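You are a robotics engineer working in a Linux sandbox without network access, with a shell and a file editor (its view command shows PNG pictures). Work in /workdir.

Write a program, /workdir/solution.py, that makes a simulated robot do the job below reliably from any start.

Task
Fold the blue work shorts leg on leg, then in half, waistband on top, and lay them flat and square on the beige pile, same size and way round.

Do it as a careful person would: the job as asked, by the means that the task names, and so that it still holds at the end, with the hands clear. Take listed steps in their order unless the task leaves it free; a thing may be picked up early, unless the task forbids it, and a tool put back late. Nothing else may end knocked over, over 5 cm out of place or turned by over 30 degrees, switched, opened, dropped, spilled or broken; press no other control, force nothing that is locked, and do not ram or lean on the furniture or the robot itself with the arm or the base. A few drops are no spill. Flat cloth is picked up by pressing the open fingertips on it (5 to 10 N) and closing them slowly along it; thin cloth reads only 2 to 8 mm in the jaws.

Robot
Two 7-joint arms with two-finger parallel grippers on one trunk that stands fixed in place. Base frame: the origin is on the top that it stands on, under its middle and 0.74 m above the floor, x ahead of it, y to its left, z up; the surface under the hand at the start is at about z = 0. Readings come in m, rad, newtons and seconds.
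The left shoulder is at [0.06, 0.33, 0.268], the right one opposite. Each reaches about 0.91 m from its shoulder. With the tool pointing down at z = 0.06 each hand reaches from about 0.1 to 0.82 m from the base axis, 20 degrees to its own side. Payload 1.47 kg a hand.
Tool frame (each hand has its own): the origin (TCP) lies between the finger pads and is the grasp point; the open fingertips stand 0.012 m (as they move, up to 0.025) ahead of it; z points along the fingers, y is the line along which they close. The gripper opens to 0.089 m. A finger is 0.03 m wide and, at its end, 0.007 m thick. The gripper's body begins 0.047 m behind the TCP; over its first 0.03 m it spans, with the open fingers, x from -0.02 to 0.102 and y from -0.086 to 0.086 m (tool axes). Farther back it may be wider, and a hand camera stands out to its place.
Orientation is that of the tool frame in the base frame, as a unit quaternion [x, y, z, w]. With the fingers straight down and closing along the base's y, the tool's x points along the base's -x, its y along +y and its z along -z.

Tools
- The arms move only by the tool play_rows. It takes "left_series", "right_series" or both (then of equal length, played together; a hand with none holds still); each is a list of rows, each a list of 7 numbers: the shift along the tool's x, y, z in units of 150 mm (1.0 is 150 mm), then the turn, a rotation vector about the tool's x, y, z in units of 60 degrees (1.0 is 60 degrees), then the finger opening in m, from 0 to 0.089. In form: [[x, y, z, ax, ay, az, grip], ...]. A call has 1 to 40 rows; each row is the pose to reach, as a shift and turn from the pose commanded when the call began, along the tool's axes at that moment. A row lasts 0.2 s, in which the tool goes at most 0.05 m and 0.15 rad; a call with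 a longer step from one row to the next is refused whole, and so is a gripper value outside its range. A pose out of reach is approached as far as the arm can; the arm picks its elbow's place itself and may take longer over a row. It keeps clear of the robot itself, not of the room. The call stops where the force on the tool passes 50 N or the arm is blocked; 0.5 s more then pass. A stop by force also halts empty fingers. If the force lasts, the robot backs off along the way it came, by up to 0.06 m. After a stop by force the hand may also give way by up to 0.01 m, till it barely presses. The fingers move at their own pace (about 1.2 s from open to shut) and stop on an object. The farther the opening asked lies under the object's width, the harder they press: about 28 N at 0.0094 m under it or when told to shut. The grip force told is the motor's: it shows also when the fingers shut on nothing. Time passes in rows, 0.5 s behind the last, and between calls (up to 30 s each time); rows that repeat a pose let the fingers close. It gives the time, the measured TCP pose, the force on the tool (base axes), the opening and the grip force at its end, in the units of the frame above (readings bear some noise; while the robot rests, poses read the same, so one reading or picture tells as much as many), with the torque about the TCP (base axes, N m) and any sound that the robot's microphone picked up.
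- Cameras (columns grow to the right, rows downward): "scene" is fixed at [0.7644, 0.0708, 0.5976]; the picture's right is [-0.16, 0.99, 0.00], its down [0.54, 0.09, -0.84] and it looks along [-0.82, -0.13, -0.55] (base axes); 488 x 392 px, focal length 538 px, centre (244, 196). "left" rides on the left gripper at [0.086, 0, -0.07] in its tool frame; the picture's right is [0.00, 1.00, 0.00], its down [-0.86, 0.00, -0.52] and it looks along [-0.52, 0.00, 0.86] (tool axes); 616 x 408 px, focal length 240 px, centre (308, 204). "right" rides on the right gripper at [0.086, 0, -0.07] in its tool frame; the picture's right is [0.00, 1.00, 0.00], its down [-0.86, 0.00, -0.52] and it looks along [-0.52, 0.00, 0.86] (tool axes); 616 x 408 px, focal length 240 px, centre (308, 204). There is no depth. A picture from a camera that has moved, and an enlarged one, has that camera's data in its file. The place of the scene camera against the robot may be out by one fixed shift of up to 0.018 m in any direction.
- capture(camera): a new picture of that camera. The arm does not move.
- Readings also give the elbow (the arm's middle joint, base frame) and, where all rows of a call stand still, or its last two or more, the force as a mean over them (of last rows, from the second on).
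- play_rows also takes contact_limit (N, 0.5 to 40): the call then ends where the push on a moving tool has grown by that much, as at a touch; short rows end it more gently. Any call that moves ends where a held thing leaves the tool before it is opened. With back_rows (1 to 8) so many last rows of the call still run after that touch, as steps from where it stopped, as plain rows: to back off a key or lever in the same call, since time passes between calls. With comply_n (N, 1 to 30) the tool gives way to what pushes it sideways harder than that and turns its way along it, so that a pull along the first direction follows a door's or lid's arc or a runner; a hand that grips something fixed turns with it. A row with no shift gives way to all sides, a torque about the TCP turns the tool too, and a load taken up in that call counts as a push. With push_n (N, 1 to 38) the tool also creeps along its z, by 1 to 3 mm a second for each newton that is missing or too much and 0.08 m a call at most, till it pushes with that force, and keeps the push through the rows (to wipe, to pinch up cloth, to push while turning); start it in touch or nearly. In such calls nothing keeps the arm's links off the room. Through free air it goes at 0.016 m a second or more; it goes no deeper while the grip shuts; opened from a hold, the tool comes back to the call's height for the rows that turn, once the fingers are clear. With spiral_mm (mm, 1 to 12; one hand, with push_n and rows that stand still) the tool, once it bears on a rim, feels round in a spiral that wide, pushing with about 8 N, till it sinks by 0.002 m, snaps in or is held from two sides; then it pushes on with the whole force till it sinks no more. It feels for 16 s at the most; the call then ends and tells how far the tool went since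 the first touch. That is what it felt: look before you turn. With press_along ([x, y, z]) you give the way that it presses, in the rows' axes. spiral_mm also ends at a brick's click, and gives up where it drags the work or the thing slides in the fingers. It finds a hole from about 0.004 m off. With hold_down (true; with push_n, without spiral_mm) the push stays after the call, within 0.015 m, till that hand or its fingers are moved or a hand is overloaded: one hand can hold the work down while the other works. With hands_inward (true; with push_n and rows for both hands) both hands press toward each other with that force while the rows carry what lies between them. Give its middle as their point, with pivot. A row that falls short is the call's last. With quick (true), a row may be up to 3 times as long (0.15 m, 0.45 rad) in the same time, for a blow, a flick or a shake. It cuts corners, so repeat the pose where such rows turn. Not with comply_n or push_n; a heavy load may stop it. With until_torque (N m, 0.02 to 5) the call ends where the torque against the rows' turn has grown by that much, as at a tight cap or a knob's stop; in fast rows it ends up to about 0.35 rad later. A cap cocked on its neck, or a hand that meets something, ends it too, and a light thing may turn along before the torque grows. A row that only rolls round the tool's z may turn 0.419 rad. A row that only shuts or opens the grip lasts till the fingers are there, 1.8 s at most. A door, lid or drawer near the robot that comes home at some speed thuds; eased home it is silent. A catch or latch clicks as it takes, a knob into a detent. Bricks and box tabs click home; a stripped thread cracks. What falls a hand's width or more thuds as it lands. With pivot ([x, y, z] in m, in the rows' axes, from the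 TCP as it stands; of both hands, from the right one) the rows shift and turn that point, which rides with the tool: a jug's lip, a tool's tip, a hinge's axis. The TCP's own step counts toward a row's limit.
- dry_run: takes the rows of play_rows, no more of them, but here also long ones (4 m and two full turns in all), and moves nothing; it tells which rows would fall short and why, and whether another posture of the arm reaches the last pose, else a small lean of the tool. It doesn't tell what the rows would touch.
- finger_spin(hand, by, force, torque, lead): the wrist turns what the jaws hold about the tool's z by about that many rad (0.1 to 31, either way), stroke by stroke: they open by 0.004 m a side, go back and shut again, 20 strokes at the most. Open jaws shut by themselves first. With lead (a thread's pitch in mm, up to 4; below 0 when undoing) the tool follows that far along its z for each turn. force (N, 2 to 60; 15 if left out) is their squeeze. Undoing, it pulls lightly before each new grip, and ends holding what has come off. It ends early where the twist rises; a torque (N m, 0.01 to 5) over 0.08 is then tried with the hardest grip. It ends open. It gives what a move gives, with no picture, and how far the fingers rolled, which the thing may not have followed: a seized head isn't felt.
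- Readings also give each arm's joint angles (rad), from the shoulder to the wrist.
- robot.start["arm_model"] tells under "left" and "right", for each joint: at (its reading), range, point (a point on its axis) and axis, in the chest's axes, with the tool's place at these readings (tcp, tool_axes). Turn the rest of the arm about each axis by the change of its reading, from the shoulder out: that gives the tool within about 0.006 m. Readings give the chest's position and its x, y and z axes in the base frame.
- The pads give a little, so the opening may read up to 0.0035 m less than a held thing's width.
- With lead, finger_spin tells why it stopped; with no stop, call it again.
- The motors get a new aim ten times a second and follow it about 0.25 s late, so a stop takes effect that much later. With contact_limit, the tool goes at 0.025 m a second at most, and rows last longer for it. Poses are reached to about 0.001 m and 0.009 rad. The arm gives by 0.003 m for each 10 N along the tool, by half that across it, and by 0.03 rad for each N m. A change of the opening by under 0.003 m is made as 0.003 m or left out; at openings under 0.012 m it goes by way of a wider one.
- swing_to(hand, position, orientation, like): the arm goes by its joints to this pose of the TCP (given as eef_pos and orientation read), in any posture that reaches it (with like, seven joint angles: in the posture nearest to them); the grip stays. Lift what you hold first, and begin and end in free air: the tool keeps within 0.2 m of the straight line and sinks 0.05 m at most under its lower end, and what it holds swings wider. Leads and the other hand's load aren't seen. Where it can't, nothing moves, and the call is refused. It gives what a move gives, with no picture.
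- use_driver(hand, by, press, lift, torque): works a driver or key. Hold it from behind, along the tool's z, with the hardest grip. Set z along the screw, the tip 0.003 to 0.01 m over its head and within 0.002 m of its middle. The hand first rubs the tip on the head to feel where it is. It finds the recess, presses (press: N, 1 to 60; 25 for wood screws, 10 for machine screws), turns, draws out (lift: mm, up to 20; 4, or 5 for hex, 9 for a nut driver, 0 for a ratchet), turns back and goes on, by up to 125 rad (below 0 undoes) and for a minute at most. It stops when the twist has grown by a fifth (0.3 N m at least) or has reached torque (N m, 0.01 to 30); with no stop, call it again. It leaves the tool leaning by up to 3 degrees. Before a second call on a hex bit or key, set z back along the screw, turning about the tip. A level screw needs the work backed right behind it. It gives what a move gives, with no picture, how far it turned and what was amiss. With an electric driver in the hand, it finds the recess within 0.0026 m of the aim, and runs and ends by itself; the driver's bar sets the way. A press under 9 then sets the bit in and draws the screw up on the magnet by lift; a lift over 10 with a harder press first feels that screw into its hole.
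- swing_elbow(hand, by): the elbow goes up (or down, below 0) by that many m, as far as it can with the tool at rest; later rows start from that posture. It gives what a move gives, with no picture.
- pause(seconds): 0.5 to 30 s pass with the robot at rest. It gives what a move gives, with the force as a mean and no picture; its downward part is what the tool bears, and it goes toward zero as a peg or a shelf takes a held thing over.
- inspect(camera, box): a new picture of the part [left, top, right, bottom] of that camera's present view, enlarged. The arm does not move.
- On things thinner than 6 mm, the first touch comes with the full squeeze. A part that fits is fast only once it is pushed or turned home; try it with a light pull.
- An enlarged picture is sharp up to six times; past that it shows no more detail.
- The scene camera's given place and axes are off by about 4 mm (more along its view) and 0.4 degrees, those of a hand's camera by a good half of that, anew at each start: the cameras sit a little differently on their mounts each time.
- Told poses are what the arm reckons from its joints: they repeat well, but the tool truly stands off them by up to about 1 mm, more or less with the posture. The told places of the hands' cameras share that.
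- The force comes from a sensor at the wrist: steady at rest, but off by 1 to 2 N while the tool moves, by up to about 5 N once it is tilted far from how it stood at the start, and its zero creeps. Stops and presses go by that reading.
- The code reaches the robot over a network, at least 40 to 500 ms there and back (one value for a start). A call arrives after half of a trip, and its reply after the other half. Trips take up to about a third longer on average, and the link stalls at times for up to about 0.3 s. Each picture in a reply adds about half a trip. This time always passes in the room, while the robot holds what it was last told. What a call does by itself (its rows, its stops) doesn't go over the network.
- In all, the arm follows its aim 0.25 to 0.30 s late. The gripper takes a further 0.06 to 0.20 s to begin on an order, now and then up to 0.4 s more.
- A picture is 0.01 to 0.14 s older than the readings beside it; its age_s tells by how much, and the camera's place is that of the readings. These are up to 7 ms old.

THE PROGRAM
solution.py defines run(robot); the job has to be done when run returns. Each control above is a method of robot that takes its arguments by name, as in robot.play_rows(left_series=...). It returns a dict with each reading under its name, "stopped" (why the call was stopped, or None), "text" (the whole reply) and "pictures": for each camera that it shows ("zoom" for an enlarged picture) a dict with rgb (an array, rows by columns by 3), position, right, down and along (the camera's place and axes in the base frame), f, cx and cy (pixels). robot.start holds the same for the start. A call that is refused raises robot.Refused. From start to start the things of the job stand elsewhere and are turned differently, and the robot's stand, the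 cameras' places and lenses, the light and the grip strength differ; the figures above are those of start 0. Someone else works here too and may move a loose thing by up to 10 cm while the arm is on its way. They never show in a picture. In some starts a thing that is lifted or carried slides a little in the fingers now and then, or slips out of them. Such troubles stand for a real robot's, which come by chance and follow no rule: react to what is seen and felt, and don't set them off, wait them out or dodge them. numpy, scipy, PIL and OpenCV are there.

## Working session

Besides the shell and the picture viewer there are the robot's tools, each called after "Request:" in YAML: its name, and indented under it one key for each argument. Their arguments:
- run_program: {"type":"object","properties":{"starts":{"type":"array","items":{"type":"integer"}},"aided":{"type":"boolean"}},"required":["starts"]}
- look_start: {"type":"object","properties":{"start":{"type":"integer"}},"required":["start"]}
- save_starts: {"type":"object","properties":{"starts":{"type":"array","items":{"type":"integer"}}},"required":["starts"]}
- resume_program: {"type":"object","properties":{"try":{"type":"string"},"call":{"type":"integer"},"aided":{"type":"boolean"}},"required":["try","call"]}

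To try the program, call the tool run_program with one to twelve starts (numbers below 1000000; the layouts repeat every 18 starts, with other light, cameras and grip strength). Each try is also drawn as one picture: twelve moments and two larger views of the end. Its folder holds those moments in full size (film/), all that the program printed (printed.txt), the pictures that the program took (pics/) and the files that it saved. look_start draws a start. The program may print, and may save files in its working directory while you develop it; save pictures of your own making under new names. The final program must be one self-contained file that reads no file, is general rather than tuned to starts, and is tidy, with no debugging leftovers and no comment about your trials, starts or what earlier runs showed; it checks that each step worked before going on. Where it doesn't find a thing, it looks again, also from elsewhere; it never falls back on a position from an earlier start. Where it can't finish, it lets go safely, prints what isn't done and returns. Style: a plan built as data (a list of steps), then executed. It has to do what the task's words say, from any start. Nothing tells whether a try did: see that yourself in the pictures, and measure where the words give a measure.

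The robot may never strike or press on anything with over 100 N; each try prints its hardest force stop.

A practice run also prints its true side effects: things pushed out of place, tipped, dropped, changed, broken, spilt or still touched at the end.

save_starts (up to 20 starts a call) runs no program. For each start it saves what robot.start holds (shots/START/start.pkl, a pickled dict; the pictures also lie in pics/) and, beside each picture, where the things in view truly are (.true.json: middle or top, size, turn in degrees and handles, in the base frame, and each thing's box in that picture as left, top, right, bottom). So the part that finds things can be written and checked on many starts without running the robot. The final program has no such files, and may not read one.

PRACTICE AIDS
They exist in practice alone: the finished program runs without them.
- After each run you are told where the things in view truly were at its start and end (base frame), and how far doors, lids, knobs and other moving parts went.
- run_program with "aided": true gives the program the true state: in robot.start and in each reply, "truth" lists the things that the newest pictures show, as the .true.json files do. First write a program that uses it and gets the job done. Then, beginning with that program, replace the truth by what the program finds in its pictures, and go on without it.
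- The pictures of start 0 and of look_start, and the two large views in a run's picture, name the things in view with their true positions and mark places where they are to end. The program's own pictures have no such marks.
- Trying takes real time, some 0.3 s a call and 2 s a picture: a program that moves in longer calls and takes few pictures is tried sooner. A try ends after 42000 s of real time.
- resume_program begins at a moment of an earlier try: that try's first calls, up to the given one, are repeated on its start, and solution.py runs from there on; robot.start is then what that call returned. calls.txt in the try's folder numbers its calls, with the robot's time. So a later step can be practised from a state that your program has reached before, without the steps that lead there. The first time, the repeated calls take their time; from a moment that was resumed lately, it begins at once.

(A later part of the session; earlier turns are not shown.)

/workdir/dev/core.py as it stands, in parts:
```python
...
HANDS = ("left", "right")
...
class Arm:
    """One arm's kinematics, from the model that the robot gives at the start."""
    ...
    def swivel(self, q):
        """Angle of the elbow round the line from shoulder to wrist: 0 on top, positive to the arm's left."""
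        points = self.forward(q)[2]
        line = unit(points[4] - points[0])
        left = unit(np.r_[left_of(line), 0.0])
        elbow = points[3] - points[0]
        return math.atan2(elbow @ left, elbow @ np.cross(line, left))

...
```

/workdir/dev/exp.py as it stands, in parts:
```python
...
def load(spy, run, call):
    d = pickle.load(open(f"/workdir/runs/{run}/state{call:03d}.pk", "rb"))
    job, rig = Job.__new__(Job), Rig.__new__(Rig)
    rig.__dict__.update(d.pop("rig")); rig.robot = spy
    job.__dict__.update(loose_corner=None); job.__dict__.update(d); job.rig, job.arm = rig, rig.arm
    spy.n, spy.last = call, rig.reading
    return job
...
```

View /tmp/m.png

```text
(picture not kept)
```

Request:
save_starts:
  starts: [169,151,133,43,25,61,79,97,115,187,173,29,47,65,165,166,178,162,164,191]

```text
shots/169: start.pkl, pics/000_scene.true.json, pics/000_right.true.json, pics/000_left.true.json
shots/151: start.pkl, pics/000_scene.true.json, pics/000_right.true.json, pics/000_left.true.json
shots/133: start.pkl, pics/000_scene.true.json, pics/000_right.true.json, pics/000_left.true.json
shots/43: start.pkl, pics/000_scene.true.json, pics/000_right.true.json, pics/000_left.true.json
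shots/25: start.pkl, pics/000_scene.true.json, pics/000_right.true.json, pics/000_left.true.json
shots/61: start.pkl, pics/000_scene.true.json, pics/000_right.true.json, pics/000_left.true.json
shots/79: start.pkl, pics/000_scene.true.json, pics/000_right.true.json, pics/000_left.true.json
shots/97: start.pkl, pics/000_scene.true.json, pics/000_right.true.json, pics/000_left.true.json
shots/115: start.pkl, pics/000_scene.true.json, pics/000_right.true.json, pics/000_left.true.json
shots/187: start.pkl, pics/000_scene.true.json, pics/000_right.true.json, pics/000_left.true.json
shots/173: start.pkl, pics/000_scene.true.json, pics/000_right.true.json, pics/000_left.true.json
shots/29: start.pkl, pics/000_scene.true.json, pics/000_right.true.json, pics/000_left.true.json
shots/47: start.pkl, pics/000_scene.true.json, pics/000_right.true.json, pics/000_left.true.json
shots/65: start.pkl, pics/000_scene.true.json, pics/000_right.true.json, pics/000_left.true.json
shots/165: start.pkl, pics/000_scene.true.json, pics/000_right.true.json, pics/000_left.true.json
shots/166: start.pkl, pics/000_scene.true.json, pics/000_right.true.json, pics/000_left.true.json
shots/178: start.pkl, pics/000_scene.true.json, pics/000_right.true.json, pics/000_left.true.json
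shots/162: start.pkl, pics/000_scene.true.json, pics/000_right.true.json, pics/000_left.true.json
shots/164: start.pkl, pics/000_scene.true.json, pics/000_right.true.json, pics/000_left.true.json
shots/191: start.pkl, pics/000_scene.true.json, pics/000_right.true.json, pics/000_left.true.json
```

```bash
cd /workdir; python3 - <<'E'
import sys,pickle,glob; sys.path.insert(0,'/workdir/dev')
from core import *
np.set_printoptions(precision=2,suppress=True,linewidth=200)
for l in sorted((int(d.split('/')[-1]) for d in glob.glob('shots/*')), key=lambda l:(l%18,l)):
    if l%18 not in (7,11,3,4,16,0,2): continue
    s=pickle.load(open(f'/workdir/shots/{l}/start.pkl','rb'))
    print(l%18,l,[ (np.array(s[h+'_eef_pos']), np.array(s[h+'_joint angles'][:4]), np.array(s[h+'_elbow']), round(Arm(s,h).swivel(np.array(s[h+'_joint angles'])),2)) for h in HANDS])
E
grep -c "leant" runs/016*/log.txt; grep -h "hardest" runs/016_start16[2456]/log.txt runs/016_start178/log.txt | head -3
```

```text
0 0 [(array([0.36, 0.14, 0.35]), array([ 1.07, -0.45, -0.4 ,  2.08]), array([0.04, 0.41, 0.55]), 0.27), (array([ 0.36, -0.14,  0.34]), array([ 1.04, -0.45, -0.38,  2.12]), array([ 0.03, -0.41,  0.55]), -0.25)]
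0 162 [(array([0.43, 0.16, 0.29]), array([ 0.69, -0.24, -0.24,  2.11]), array([0.05, 0.35, 0.56]), 0.07), (array([ 0.44, -0.14,  0.26]), array([ 1.18, -0.21, -0.66,  2.12]), array([ 0.08, -0.36,  0.56]), -0.15)]
2 2 [(array([0.46, 0.07, 0.27]), array([ 0.43, -0.01,  0.14,  1.95]), array([0.1 , 0.3 , 0.56]), -0.0), (array([ 0.38, -0.26,  0.3 ]), array([ 1.08, -0.69, -0.64,  2.28]), array([ 0.02, -0.48,  0.52]), -0.6)]
2 164 [(array([0.38, 0.1 , 0.3 ]), array([ 0.89, -0.31, -0.23,  2.14]), array([0.04, 0.37, 0.56]), 0.09), (array([ 0.39, -0.25,  0.35]), array([ 1.11, -0.63, -0.62,  2.14]), array([ 0.03, -0.47,  0.53]), -0.56)]
3 3 [(array([ 0.46, -0.01,  0.36]), array([0.63, 0.2 , 0.09, 1.43]), array([0.15, 0.26, 0.55]), 0.02), (array([ 0.35, -0.38,  0.35]), array([-1.53, -1.04,  0.71,  2.17]), array([ 0.08, -0.1 ,  0.45]), 1.23)]
3 165 [(array([ 0.39, -0.07,  0.31]), array([0.79, 0.12, 0.1 , 1.66]), array([0.12, 0.26, 0.55]), 0.01), (array([ 0.42, -0.47,  0.28]), array([-1.14, -0.39,  0.65,  2.2 ]), array([ 0.06, -0.25,  0.56]), 0.3)]
4 4 [(array([ 0.46, -0.01,  0.35]), array([0.55, 0.17, 0.17, 1.48]), array([0.14, 0.27, 0.55]), 0.04), (array([ 0.41, -0.42,  0.31]), array([-1.06, -0.53,  0.64,  2.2 ]), array([ 0.03, -0.22,  0.54]), 0.44)]
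4 166 [(array([ 0.46, -0.01,  0.3 ]), array([0.53, 0.17, 0.19, 1.61]), array([0.14, 0.27, 0.55]), 0.04), (array([ 0.41, -0.5 ,  0.27]), array([-1.2 , -0.41,  0.65,  2.24]), array([ 0.06, -0.25,  0.55]), 0.31)]
7 7 [(array([ 0.46, -0.01,  0.36]), array([0.55, 0.18, 0.17, 1.45]), array([0.14, 0.27, 0.55]), 0.04), (array([ 0.45, -0.46,  0.26]), array([-1.19, -0.31,  0.77,  2.17]), array([ 0.07, -0.26,  0.56]), 0.27)]
7 25 [(array([ 0.46, -0.01,  0.36]), array([0.55, 0.19, 0.18, 1.44]), array([0.15, 0.27, 0.55]), 0.04), (array([ 0.42, -0.48,  0.27]), array([-1.17, -0.37,  0.68,  2.19]), array([ 0.06, -0.25,  0.56]), 0.29)]
7 43 [(array([ 0.45, -0.09,  0.28]), array([ 0.85,  0.35, -0.04,  1.46]), array([0.16, 0.22, 0.53]), -0.01), (array([ 0.37, -0.52,  0.35]), array([-1.03, -0.41,  0.38,  2.06]), array([ 0.04, -0.26,  0.56]), 0.23)]
7 61 [(array([ 0.32, -0.04,  0.37]), array([ 0.85, -0.08,  0.11,  1.73]), array([0.07, 0.3 , 0.56]), -0.01), (array([ 0.37, -0.52,  0.31]), array([-1.03, -0.43,  0.38,  2.2 ]), array([ 0.04, -0.25,  0.56]), 0.22)]
7 79 [(array([ 0.39, -0.05,  0.33]), array([0.76, 0.08, 0.1 , 1.65]), array([0.11, 0.28, 0.56]), 0.01), (array([ 0.41, -0.44,  0.36]), array([-1.08, -0.49,  0.58,  2.04]), array([ 0.04, -0.23,  0.55]), 0.41)]
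7 97 [(array([ 0.46, -0.03,  0.34]), array([0.68, 0.21, 0.05, 1.46]), array([0.15, 0.26, 0.54]), 0.01), (array([ 0.35, -0.41,  0.34]), array([-0.94, -0.7 ,  0.45,  2.25]), array([-0.01, -0.19,  0.52]), 0.49)]
7 115 [(array([ 0.46, -0.08,  0.26]), array([0.71, 0.33, 0.11, 1.52]), array([0.17, 0.23, 0.53]), 0.04), (array([ 0.43, -0.47,  0.28]), array([-1.15, -0.35,  0.68,  2.17]), array([ 0.06, -0.26,  0.56]), 0.28)]
7 133 [(array([ 0.46, -0.01,  0.33]), array([0.44, 0.17, 0.29, 1.55]), array([0.14, 0.27, 0.55]), 0.06), (array([ 0.35, -0.52,  0.37]), array([-1.  , -0.46,  0.32,  2.06]), array([ 0.03, -0.25,  0.55]), 0.22)]
7 151 [(array([ 0.46, -0.  ,  0.28]), array([0.48, 0.16, 0.23, 1.71]), array([0.14, 0.27, 0.55]), 0.04), (array([ 0.4 , -0.53,  0.36]), array([-0.99, -0.3 ,  0.38,  1.93]), array([ 0.06, -0.29,  0.56]), 0.16)]
7 169 [(array([ 0.32, -0.04,  0.37]), array([ 0.85, -0.09,  0.11,  1.74]), array([0.07, 0.31, 0.56]), -0.01), (array([ 0.39, -0.51,  0.33]), array([-1.1 , -0.41,  0.48,  2.1 ]), array([ 0.05, -0.25,  0.55]), 0.27)]
7 187 [(array([ 0.38, -0.07,  0.34]), array([0.79, 0.14, 0.12, 1.55]), array([0.12, 0.26, 0.55]), 0.02), (array([ 0.39, -0.5 ,  0.34]), array([-1.14, -0.42,  0.52,  2.06]), array([ 0.05, -0.25,  0.55]), 0.3)]
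11 11 [(array([ 0.46, -0.03,  0.29]), array([0.54, 0.21, 0.22, 1.59]), array([0.15, 0.26, 0.54]), 0.05), (array([ 0.36, -0.4 ,  0.33]), array([-0.94, -0.7 ,  0.5 ,  2.26]), array([-0.01, -0.19,  0.52]), 0.53)]
11 29 [(array([ 0.45, -0.09,  0.26]), array([0.79, 0.34, 0.03, 1.52]), array([0.16, 0.22, 0.53]), 0.01), (array([ 0.36, -0.45,  0.33]), array([-0.97, -0.61,  0.42,  2.24]), array([ 0.01, -0.21,  0.54]), 0.38)]
11 47 [(array([ 0.46, -0.04,  0.24]), array([0.56, 0.25, 0.21, 1.71]), array([0.16, 0.26, 0.54]), 0.06), (array([ 0.37, -0.4 ,  0.31]), array([-0.86, -0.65,  0.47,  2.32]), array([-0.01, -0.21,  0.53]), 0.43)]
11 65 [(array([ 0.39, -0.04,  0.33]), array([0.75, 0.05, 0.09, 1.68]), array([0.11, 0.28, 0.56]), 0.01), (array([ 0.35, -0.38,  0.34]), array([-0.9 , -0.73,  0.47,  2.27]), array([-0.02, -0.19,  0.52]), 0.55)]
11 173 [(array([ 0.46, -0.01,  0.36]), array([0.51, 0.19, 0.23, 1.45]), array([0.15, 0.27, 0.55]), 0.05), (array([ 0.37, -0.52,  0.34]), array([-1.04, -0.42,  0.38,  2.11]), array([ 0.04, -0.26,  0.55]), 0.23)]
11 191 [(array([ 0.46, -0.07,  0.26]), array([0.7 , 0.3 , 0.1 , 1.57]), array([0.16, 0.24, 0.53]), 0.03), (array([ 0.35, -0.53,  0.33]), array([-0.97, -0.43,  0.29,  2.14]), array([ 0.03, -0.26,  0.56]), 0.18)]
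16 16 [(array([0.38, 0.09, 0.33]), array([ 0.84, -0.27, -0.17,  2.02]), array([0.05, 0.36, 0.56]), 0.06), (array([ 0.36, -0.29,  0.34]), array([ 1.25, -0.89, -0.68,  2.21]), array([ 0.03, -0.53,  0.48]), -0.93)]
16 178 [(array([0.53, 0.08, 0.37]), array([0.04, 0.22, 0.53, 1.4 ]), array([0.17, 0.3 , 0.54]), 0.14), (array([ 0.39, -0.25,  0.35]), array([ 1.31, -0.73, -0.71,  2.11]), array([ 0.05, -0.5 ,  0.51]), -0.77)]
runs/016_start162/log.txt:0
runs/016_start164/log.txt:0
runs/016_start165/log.txt:0
runs/016_start166/log.txt:0
runs/016_start169/log.txt:17
runs/016_start178/log.txt:0
```

View /workdir/runs/016_start162/film.png

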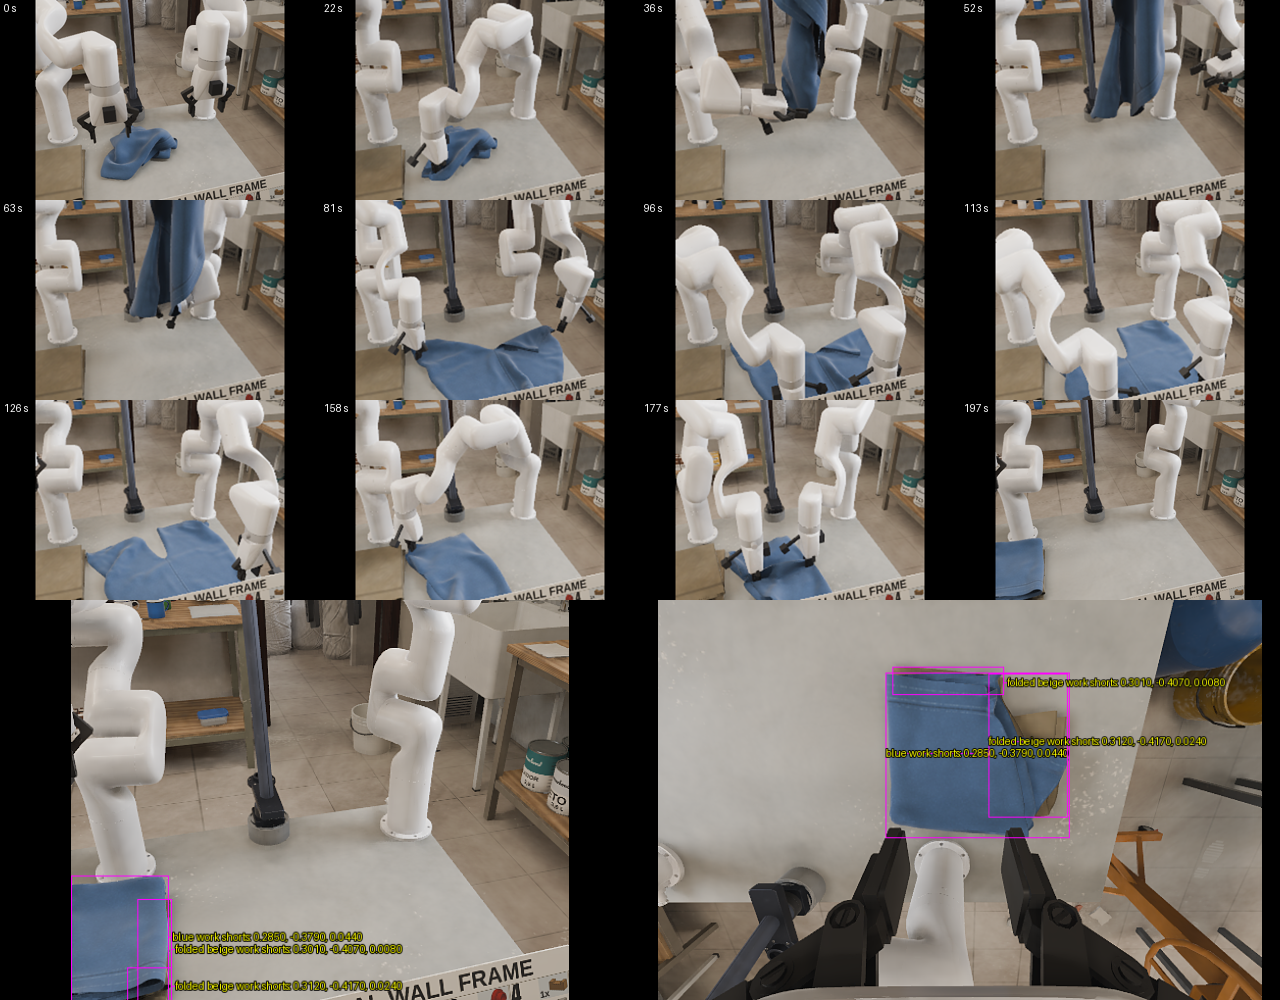

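```bash
cd /workdir; wc -l dev/core.py dev/see.py dev/job.py; cat dev/core.py
```

```text
  270 dev/core.py
  194 dev/see.py
  605 dev/job.py
 1069 total
import math
from contextlib import suppress

import cv2
import numpy as np
from scipy import ndimage as ndi
from scipy.optimize import least_squares
from scipy.spatial.transform import Rotation as Rot

HANDS = ("left", "right")
OTHER = {"left": "right", "right": "left"}
SIDE = {"left": 1.0, "right": -1.0}
OPEN = 0.089
DOWN = np.diag([-1.0, 1.0, -1.0])
MAST = np.array([-0.02, 0.0])
HEADROOM = 0.6


class Trouble(Exception):
    """A step did not work out."""


def unit(v):
    v = np.asarray(v, float)
    return v / max(np.linalg.norm(v), 1e-9)


def wrap(angle):
    return (angle + math.pi) % (2 * math.pi) - math.pi


def heading(v):
    return math.atan2(v[1], v[0])


def toward(angle):
    return np.array([math.cos(angle), math.sin(angle)])


def left_of(v):
    return np.array([-v[1], v[0]])


def matrix(pose):
    """Tool axes of a pose [x, y, z, lean_x, lean_y, yaw].

    The fingers point down, leant by |lean| toward (lean_x, lean_y); yaw is the heading of the camera's side."""
    swing = Rot.from_rotvec([pose[4], -pose[3], 0.0])
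    return (swing * Rot.from_rotvec([0.0, 0.0, pose[5] + math.pi])).as_matrix() @ DOWN


def as_pose(position, axes, near_yaw):
    z = axes[:, 2]
    lean = unit(z[:2]) * math.acos(np.clip(-z[2], -1, 1))
    x = Rot.from_rotvec([-lean[1], lean[0], 0.0]).apply(axes[:, 0])
    return np.r_[position, lean, near_yaw + wrap(heading(x) - near_yaw)]


class Arm:
    """One arm's kinematics, from the model that the robot gives at the start."""

    def __init__(self, start, hand):
        model, chest = start["arm_model"][hand], np.array(start["chest position"])
        self.at, self.range = np.array(model["at"]), np.array(model["range"])
        self.points = np.array(model["point"]) + chest
        self.axes = np.array([unit(a) for a in model["axis"]])
        self.tcp = np.array(model["tcp"]) + chest
        self.tool = Rot.from_matrix(np.array(model["tool_axes"]).T).as_matrix()
        self.shoulder = self.points[0]
        self.overhang = None

    def forward(self, q):
        turns = Rot.from_rotvec(self.axes * (q - self.at)[:, None]).as_matrix()
        R, t, points, axes = np.eye(3), np.zeros(3), [], []
        for turn, point, axis in zip(turns, self.points, self.axes):
            points.append(R @ point + t)
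            axes.append(R @ axis)
            t = R @ (point - turn @ point) + t
            R = R @ turn
        return R @ self.tcp + t, R @ self.tool, np.array(points), np.array(axes)

    def swivel(self, q):
        """Angle of the elbow round the line from shoulder to wrist: 0 on top, positive to the arm's left."""
        points = self.forward(q)[2]
        line = unit(points[4] - points[0])
        left = unit(np.r_[left_of(line), 0.0])
        elbow = points[3] - points[0]
        return math.atan2(elbow @ left, elbow @ np.cross(line, left))

    def solve(self, q, pose, swivel=None, rounds=40):
        """Joint angles for a pose, going from q by the least joint motion; also what is left of the error."""
        axes_wanted = matrix(pose)
        for _ in range(rounds):
            tcp, tool, points, axes = self.forward(q)
            error = np.r_[pose[:3] - tcp, 0.3 * Rot.from_matrix(axes_wanted @ tool.T).as_rotvec()]
            J = np.r_[np.cross(axes, tcp - points).T, 0.3 * axes.T]
            if swivel is not None:
                now = self.swivel(q)
                J = np.r_[J, [[0.1 * (self.swivel(q + 1e-3 * e) - now) / 1e-3 for e in np.eye(7)]]]
                error = np.r_[error, 0.1 * (swivel - now)]
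            if np.linalg.norm(error) < 5e-4:
                break
            step = J.T @ np.linalg.solve(J @ J.T + 1e-4 * np.eye(len(J)), error)
            q = np.clip(q + step * min(1.0, 0.3 / abs(step).max()), *self.range.T)
        return q, np.linalg.norm(error)

    def links(self, q):
        """Points along the arm from the shoulder to the TCP."""
        tcp, _, p, _ = self.forward(q)
        chain = np.array([p[0], p[2], p[3], p[4], p[6], tcp])
        return np.concatenate([np.linspace(a, b, 7) for a, b in zip(chain, chain[1:])])

    def bearing(self, point):
        return heading(np.asarray(point)[:2] - self.shoulder[:2])

    def room(self, points):
        """How far points are from the space over the table's end in which furniture may hang."""
        if self.overhang is None:
            return np.full(len(points), np.inf)
        normal, limit = self.overhang
        return np.hypot(np.maximum(limit - points[:, :2] @ normal, 0), np.maximum(HEADROOM - points[:, 2], 0))

    def pose(self, point, yaw=None):
        """Fingers down at a point, leant toward or away from the shoulder only as far as reach and headroom need."""
        bearing = self.bearing(point)
        leans = np.radians(np.arange(-40, 110, 0.5))[:, None]
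        out, up = np.r_[toward(bearing), 0.0], np.array([0.0, 0.0, 1.0])
        back = point + 0.247 * (up * np.cos(leans) - out * np.sin(leans))
        wrist = np.linalg.norm(back - 0.076 * (out * np.cos(leans) + up * np.sin(leans)) - self.shoulder, axis=1)
        miss = np.maximum(np.maximum(0.175 - wrist, wrist - 0.61), 0) + 0.03 * np.maximum(0.075 - self.room(back), 0)
        lean = leans[np.argmin(1000 * miss + abs(leans[:, 0])), 0]
        return np.r_[point, lean * toward(bearing), bearing if yaw is None else bearing + wrap(yaw - bearing)]


class Rig:
    """Both arms: paths as lists of poses, grips and pictures."""

    def __init__(self, robot):
        self.robot, self.reading = robot, robot.start
        self.arm = {h: Arm(robot.start, h) for h in HANDS}
        self.grip = {h: OPEN for h in HANDS}
        self.tucked = set()
        self.yaw = {h: self.arm[h].bearing(self.read(h, "eef_pos")) for h in HANDS}

    def read(self, hand, key):
        return np.array(self.reading[f"{hand}_{key}"], float)

    def where(self, hand):
        axes = Rot.from_quat(self.read(hand, "orientation")).as_matrix()
        return as_pose(self.read(hand, "eef_pos"), axes, self.yaw[hand])

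    def shifted(self, hand, shift):
        here = self.where(hand)
        return self.arm[hand].pose(here[:3] + shift, here[5])

    def take(self, reading):
        self.reading = reading
        if reading["stopped"]:
            raise Trouble(reading["stopped"])

    def picture(self, camera):
        return self.robot.capture(camera=camera)["pictures"][camera]

    def play(self, poses, grips=None, **options):
        """Plays one pose a row for each hand named, with the given openings or else with the grips as they are."""
        while True:
            count = min(39, *map(len, poses.values()))
            for hand in poses if grips is None else ():
                count = self.set_elbow(hand, poses[hand][:count])
            series = {}
            for hand, path in poses.items():
                base, widths = self.where(hand), grips[hand] if grips else [self.grip[hand]] * count
                axes = matrix(base)
                series[hand + "_series"] = [
                    [*axes.T @ (p[:3] - base[:3]) / 0.15, *Rot.from_matrix(axes.T @ matrix(p)).as_rotvec() / math.radians(60), width]
                    for p, width in zip(path, widths)]
                self.yaw[hand], self.grip[hand] = path[count - 1][5], widths[-1]
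            self.take(self.robot.play_rows(**{name: np.array(rows).tolist() for name, rows in series.items()}, **options))
            if count == len(path):
                return
            poses = {h: [(self.where(h) + rest[count]) / 2, *rest[count:]] for h, rest in poses.items()}

    def strain(self, hand, q, path):
        """For each pose of a path followed from q: by how much the arm misses the pose, or comes too near the mast,
        what overhangs the table's end, or a posture in which its elbow may flip over."""
        arm, strains = self.arm[hand], []
        for pose in path:
            q, error = arm.solve(q, pose, rounds=8)
            links, swivel = arm.links(q), arm.swivel(q)
            faults = [error - 0.003, 0.095 - np.linalg.norm(links[:, :2] - MAST, axis=1).min(), 0.05 * (abs(swivel) - 1.3),
                      0.02 * (abs(q[2]) - (2.2 if hand in self.tucked else 1.5))]
            if hand in self.tucked:
                faults += [3 * (0.07 - arm.room(links).min()), 0.1 * (SIDE[hand] * swivel + 0.12), 0.15 * (q[1] + 0.32)]
            strains.append(np.maximum(faults, 0).sum())
        return np.array(strains)

    def set_elbow(self, hand, path):
        """Raises or lowers the elbow if the path needs it; gives the number of rows for which that will do."""
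        arm, q, here = self.arm[hand], self.read(hand, "joint angles"), self.where(hand)
        strains, postures = [self.strain(hand, q, [here, *path])], [q]
        if strains[0].max() < 0.008:
            return len(path)
        for swivel in np.sign(arm.swivel(q)) * np.array([0.5, 0.3, 0.7, 0.15, 0.03, 0.9, 1.1]):
            postures.append(arm.solve(q, here, swivel)[0])
            strains.append(self.strain(hand, postures[-1], [here, *path]))
        strains = np.array(strains)
        excess = np.c_[strains - strains[:, 0].min(), np.ones(len(strains))] > 0.015
        rows = excess.argmax(1) - 1
        best = np.argmax(rows - strains.sum(1) + 0.05 * (np.arange(len(rows)) == 0))
        rise = arm.forward(postures[best])[2][3, 2] - arm.forward(q)[2][3, 2]
        if abs(rise) > 0.004:
            self.take(self.robot.swing_elbow(hand=hand, by=float(rise)))
        return max(rows[best], min(5, len(path)))

    def move(self, ways, speed=0.2, ease=False, **options):
        """Goes through the given poses (as many for each hand) at up to speed m/s."""
        knots = {h: np.array([self.where(h), *way]) for h, way in ways.items()}
        steps = [np.diff(k, axis=0) for k in knots.values()]
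        length = np.max([np.maximum(np.linalg.norm(s[:, :3], axis=1), np.linalg.norm(s[:, 3:], axis=1) / 3.1)
                         for s in steps], axis=0)
        rows = np.maximum(length / (0.2 * speed), 1e-3)
        marks = np.r_[0, np.cumsum(rows if ease else np.ceil(rows))]
        if ease:
            count = math.ceil(marks[-1]) + 2
            pace = np.minimum(np.minimum(np.arange(1, count + 1), np.arange(count, 0, -1)), 3.0)
            ticks = np.cumsum(pace) / pace.sum() * marks[-1]
        else:
            ticks = np.arange(1, marks[-1] + 1)
        if speed > 0.22:
            options["quick"] = True
        self.play({h: np.array([np.interp(ticks, marks, column) for column in k.T]).T for h, k in knots.items()}, **options)

    def set_grips(self, widths):
        self.play({h: [self.where(h)] for h in widths}, {h: [w] for h, w in widths.items()})

    def swing(self, hand, pose, like=None):
        """Goes to a pose by the joints, into the posture given or else with the elbow up or tucked."""
        arm = self.arm[hand]
        if like is None:
            upright, swivel = arm.pose(pose[:3]), -0.7 * SIDE[hand] * (hand in self.tucked)
            like = arm.solve(np.array([-SIDE[hand] * arm.bearing(pose), -0.2, 0.0, 2.1, 0.0, 1.2, 0.0]), upright, 0.0)[0]
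            for share in (0.33, 0.67, 1.0):
                like = arm.solve(like, upright + share * (pose - upright), share * swivel)[0]
        reading = self.robot.swing_to(hand=hand, position=pose[:3].tolist(), like=like.tolist(),
                                      orientation=Rot.from_matrix(matrix(pose)).as_quat().tolist())
        self.yaw[hand] = pose[5]
        self.take(reading)

    def tuck(self, hand):
        """Keeps the elbow inward from now on. An elbow that has to pass over the top for that does it with the arm
        pointing inward, where it stands out least."""
        arm, here = self.arm[hand], self.where(hand)
        if hand not in self.tucked and self.read(hand, "joint angles")[1] > 0:
            pose = arm.pose([*arm.shoulder[:2] + 0.52 * toward(-1.1 * SIDE[hand]), 0.3], here[5] - 0.5 * SIDE[hand])
            self.move({hand: [pose]}, 0.4)
            q = self.read(hand, "joint angles")
            with suppress(self.robot.Refused):
                self.swing(hand, pose, arm.solve(np.r_[-1.3, -0.45, 2.0, q[3:]], pose, -0.45 * SIDE[hand])[0])
        self.tucked.add(hand)

    def swing_both(self, goals):
        """Swings the hands to their poses one after the other, and goes straight where no such way is found."""
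        waiting = {h: p for h, p in goals.items() if np.linalg.norm(p - self.where(h)) > 0.03}
        for hand in 2 * list(waiting):
            if hand in waiting:
                with suppress(self.robot.Refused):
                    self.swing(hand, waiting[hand])
                    del waiting[hand]
        if waiting:
            self.move({h: [p] for h, p in waiting.items()}, 0.3)
```

```bash
cd /workdir; cat dev/see.py
```

```text
from core import *

CELL = 0.0025
GRID = np.stack(np.meshgrid(np.arange(-0.2, 0.9, CELL), np.arange(-0.9, 0.9, CELL), indexing="ij"), -1)
PILE_TOP = 0.032
SEAM = np.array([(0, 0.187), (0.04, 0.187), (0.10, 0.217), (0.16, 0.244), (0.22, 0.263), (0.28, 0.275), (0.465, 0.295)])
LENGTH, CROTCH, FOLD = 0.47, 0.29, 0.267
HIPS = np.r_[SEAM[4::-1], SEAM[:5] * [1, -1]]
STRIP = np.r_[SEAM[5::-1], [(0, 0), (CROTCH - 0.03, 0)]]
FOLDED = np.array([(0, 0), (FOLD, 0), (FOLD, 0.275), (0.075, 0.29), (0.075, 0.205), (0.04, 0.187), (0, 0.187), (0, 0)])
POSTS = [((0.06, 0.33), 0.07), ((0.06, -0.33), 0.07), (MAST, 0.05)]


def project(picture, points):
    offset = points - np.array(picture["position"])
    depth = np.maximum(offset @ np.array(picture["along"]), 1e-3)
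    return np.stack([picture["cx"] - 0.5 + picture["f"] * (offset @ np.array(picture["right"])) / depth,
                     picture["cy"] - 0.5 + picture["f"] * (offset @ np.array(picture["down"])) / depth], -1)


def colours(picture):
    """Warmth (log of red over blue, which shade hardly changes) and brightness of each pixel."""
    rgb = cv2.GaussianBlur(np.asarray(picture["rgb"], np.float32), (0, 0), 0.7) + 4
    return np.log(rgb[..., 0] / rgb[..., 2]), rgb.max(-1)


def from_above(picture, image, height):
    """An image resampled on GRID in the level plane at that height; NaN where it is not in view."""
    pixels = project(picture, np.dstack([GRID, np.full(GRID.shape[:2], height)])).astype(np.float32)
    return cv2.remap(image.astype(np.float32), pixels, None, cv2.INTER_LINEAR, borderValue=math.nan)


def table_tone(picture):
    """Warmth and brightness of the bare table: the commonest bright tone just in front of the robot."""
    near = (abs(GRID[..., 0] - 0.33) < 0.2) & (abs(GRID[..., 1]) < 0.42)
    warmth, light = (from_above(picture, image, 0.0)[near] for image in colours(picture))
    bright = light > 0.7 * np.nanpercentile(light, 90)
    counts, edges = np.histogram(warmth[bright], np.arange(-0.35, 0.35, 0.005))
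    tone = edges[np.argmax(ndi.gaussian_filter1d(counts.astype(float), 2))] + 0.0025
    return tone, np.median(light[bright & (abs(warmth - tone) < 0.03)])


def blueness(picture, tone):
    """1 on blue cloth and 0 elsewhere."""
    warmth, light = colours(picture)
    core = ndi.binary_opening((warmth < tone[0] - 0.42) & (light > 0.1 * tone[1]), np.ones((2, 2)))
    return ndi.binary_dilation(core, iterations=2) & (warmth < tone[0] - 0.25)


def area(mask):
    return mask.sum() * CELL ** 2


def largest(mask):
    labels, count = ndi.label(mask)
    return labels == 1 + np.argmax(np.bincount(labels.ravel())[1:]) if count else mask


def silhouette(picture, tone):
    """For each pixel: 1 on the hanging cloth, -1 beside it, and 0 where the camera's own fingers may hide it."""
    warmth, light = colours(picture)
    blue = ndi.binary_opening(ndi.binary_closing(warmth < tone[0] - 0.25, iterations=1), iterations=2)
    blue = ndi.binary_propagation(ndi.binary_opening(blue & (warmth < tone[0] - 0.42), iterations=4), mask=blue)
    blue = ndi.binary_dilation(ndi.binary_fill_holes(ndi.binary_closing(blue, iterations=3)), iterations=2)
    hidden = light < 0.35 * tone[1]
    hidden[:int(picture["cy"] + 0.08 * picture["f"])] = False
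    hidden = ndi.binary_dilation(ndi.binary_opening(hidden & ~blue, iterations=2), iterations=5)
    return np.where(blue, 1, np.where(hidden, 0, -1))


class Box:
    """A rectangle on the table plane: its middle, its first axis and its size along and across that axis."""

    def __init__(self, middle, axis, size):
        self.middle, self.axis, self.size = np.array(middle), np.array(axis), np.array(size)

    def local(self, points):
        return (np.asarray(points)[..., :2] - self.middle) @ np.array([self.axis, left_of(self.axis)]).T

    def inside(self, points):
        """How far points are inside the rectangle (negative outside)."""
        return (self.size / 2 - abs(self.local(points))).min(-1)


def find_table(pictures, tones):
    """The rectangle along whose sides the table's tone ends most sharply."""
    step, reach = 0.0075, 1.05
    bins = np.arange(-reach, reach, step)
    views = []
    for hand, picture in pictures.items():
        warmth, light = (ndi.gaussian_filter(from_above(picture, image, 0.0), 1.5) for image in colours(picture))
        warmth, light = warmth - tones[hand][0], np.log(light / tones[hand][1])
        views.append((warmth / 0.04 - light / 0.2, (abs(warmth) < 0.1) & (light > -0.6) & (SIDE[hand] * GRID[..., 1] > 0)))
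    best = (-np.inf, None)
    for angle in np.radians(np.arange(-45, 45, 1.0)):
        axes = np.array([toward(angle), left_of(toward(angle))])
        cells = ((np.stack(np.meshgrid(bins, bins, indexing="ij"), -1) @ axes - GRID[0, 0]) / CELL).astype(np.float32)
        edges = np.zeros((2, 2, len(bins), len(bins)))
        for floorness, tablelike in views:
            f, ok = (cv2.remap(m.astype(np.float32), cells[..., 1], cells[..., 0], cv2.INTER_NEAREST) for m in (floorness, tablelike))
            for k in (0, 1):
                for end, out in enumerate((-1, 1)):
                    rise = np.nan_to_num(np.roll(f, -out, k) - np.roll(f, out, k))
                    edge = np.clip(rise - 0.3, 0, 1) * np.roll(ok, out, k) * np.roll(ok, 4 * out, k) * np.roll(ok, 8 * out, k)
                    edges[k, end] += edge.T if k else edge
        seed = np.searchsorted(bins, axes @ [0.25, 0.0])
        spans = [[c - 25, c + 25] for c in seed]
        scores = np.zeros((2, 2))
        for k in (0, 1, 0, 1):
            lines = edges[k][..., slice(*spans[1 - k])].sum(-1)
            spans[k] = [np.argmax(lines[0, :seed[k] - 20]), seed[k] + 20 + np.argmax(lines[1, seed[k] + 20:])]
            scores[k] = lines[[0, 1], spans[k]]
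        if scores.sum() > best[0]:
            ends = bins[np.array(spans)]
            best = (scores.sum(), Box(ends.mean(1) @ axes, axes[0], ends[:, 1] - ends[:, 0]))
    return best[1]


def cloth_mask(picture, tone, table, height):
    mask = (from_above(picture, blueness(picture, tone), height) > 0.5) & (table.inside(GRID) > 0.004)
    return ndi.binary_fill_holes(largest(mask))


def pile_mask(picture, tone, table):
    warmth, light = (from_above(picture, image, PILE_TOP - 0.006) for image in colours(picture))
    mask = (warmth > tone[0] + 0.17) & (light > 0.25 * tone[1]) & (table.inside(GRID) > 0.01)
    return ndi.binary_fill_holes(largest(ndi.binary_opening(mask, iterations=3)))


def depth_map(mask):
    """How far each cell of GRID is inside a mask (negative outside)."""
    return CELL * np.where(mask, ndi.distance_transform_edt(mask) - 0.5, 0.5 - ndi.distance_transform_edt(~mask))


def lookup(image, points):
    return ndi.map_coordinates(image, np.moveaxis((points - GRID[0, 0]) / CELL, -1, 0), order=1, mode="nearest")


def trace(corners, step=0.015):
    """Evenly spaced points along a polyline."""
    corners = np.asarray(corners, float)
    marks = np.r_[0, np.cumsum(np.linalg.norm(np.diff(corners, axis=0), axis=1))]
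    ticks = np.linspace(0, marks[-1], round(marks[-1] / step) + 1)
    return np.array([np.interp(ticks, marks, column) for column in corners.T]).T


def fill(polygon, step=0.025):
    """Evenly spaced points inside a polygon."""
    low, high = polygon.min(0), polygon.max(0)
    points = np.stack(np.meshgrid(*(np.arange(a + step / 2, b, step) for a, b in zip(low, high))), -1).reshape(-1, 2)
    return points[[cv2.pointPolygonTest(polygon.astype(np.float32), tuple(map(float, p)), False) >= 0 for p in points]]


class Frame:
    """Where a pair of shorts lies: the middle of the waist edge, the way to the hems, and to which side of that
    way (+1: left) the second coordinate counts."""

    def __init__(self, origin, angle, side=1.0):
        self.origin, self.angle, self.side = np.asarray(origin, float), angle, side
        self.axis = toward(angle)
        self.across = side * left_of(self.axis)

    def at(self, local):
        return self.origin + np.asarray(local) @ np.array([self.axis, self.across])

    def local(self, points):
        return (np.asarray(points)[..., :2] - self.origin) @ np.array([self.axis, self.across]).T


def fit_outline(mask, outline, sides=(1.0,), near=None):
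    """The Frame in which an outline best follows the rim of a mask, and the mean distance between the two."""
    if mask.sum() < 100:
        return None, np.inf
    depth, line, body = depth_map(mask), trace(outline), fill(outline, 0.06)

    def misfits(frame):
        return np.r_[lookup(depth, frame.at(line)), np.minimum(lookup(depth, frame.at(body)), 0)]

    origins = GRID[(depth > 0) & (depth < CELL)][::3, None]
    angles = np.radians(np.arange(0, 360, 6))
    if near:
        origins = origins[np.argsort(np.linalg.norm(origins[:, 0] - near.origin, axis=1))[:30]]
        angles = near.angle + np.radians(np.arange(-18, 19, 6))
    guesses = []
    for side in sides:
        for angle in angles:
            turned = Frame(np.zeros(2), angle, side)
            costs = (np.minimum(abs(lookup(depth, origins + turned.at(line[::2]))), 0.03).mean(1)
                     + np.clip(-lookup(depth, origins + turned.at(body)), 0, 0.03).mean(1))
            guesses.append((costs.min(), np.r_[origins[costs.argmin(), 0], angle], side))
    _, guess, side = min(guesses, key=lambda g: g[0])
    x = least_squares(lambda x: misfits(Frame(x[:2], x[2], side)), guess, loss="soft_l1", f_scale=0.004, x_scale=[1, 1, 5]).x
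    frame = Frame(x[:2], wrap(x[2]), side)
    return frame, abs(misfits(frame)).sum() / len(line)
```

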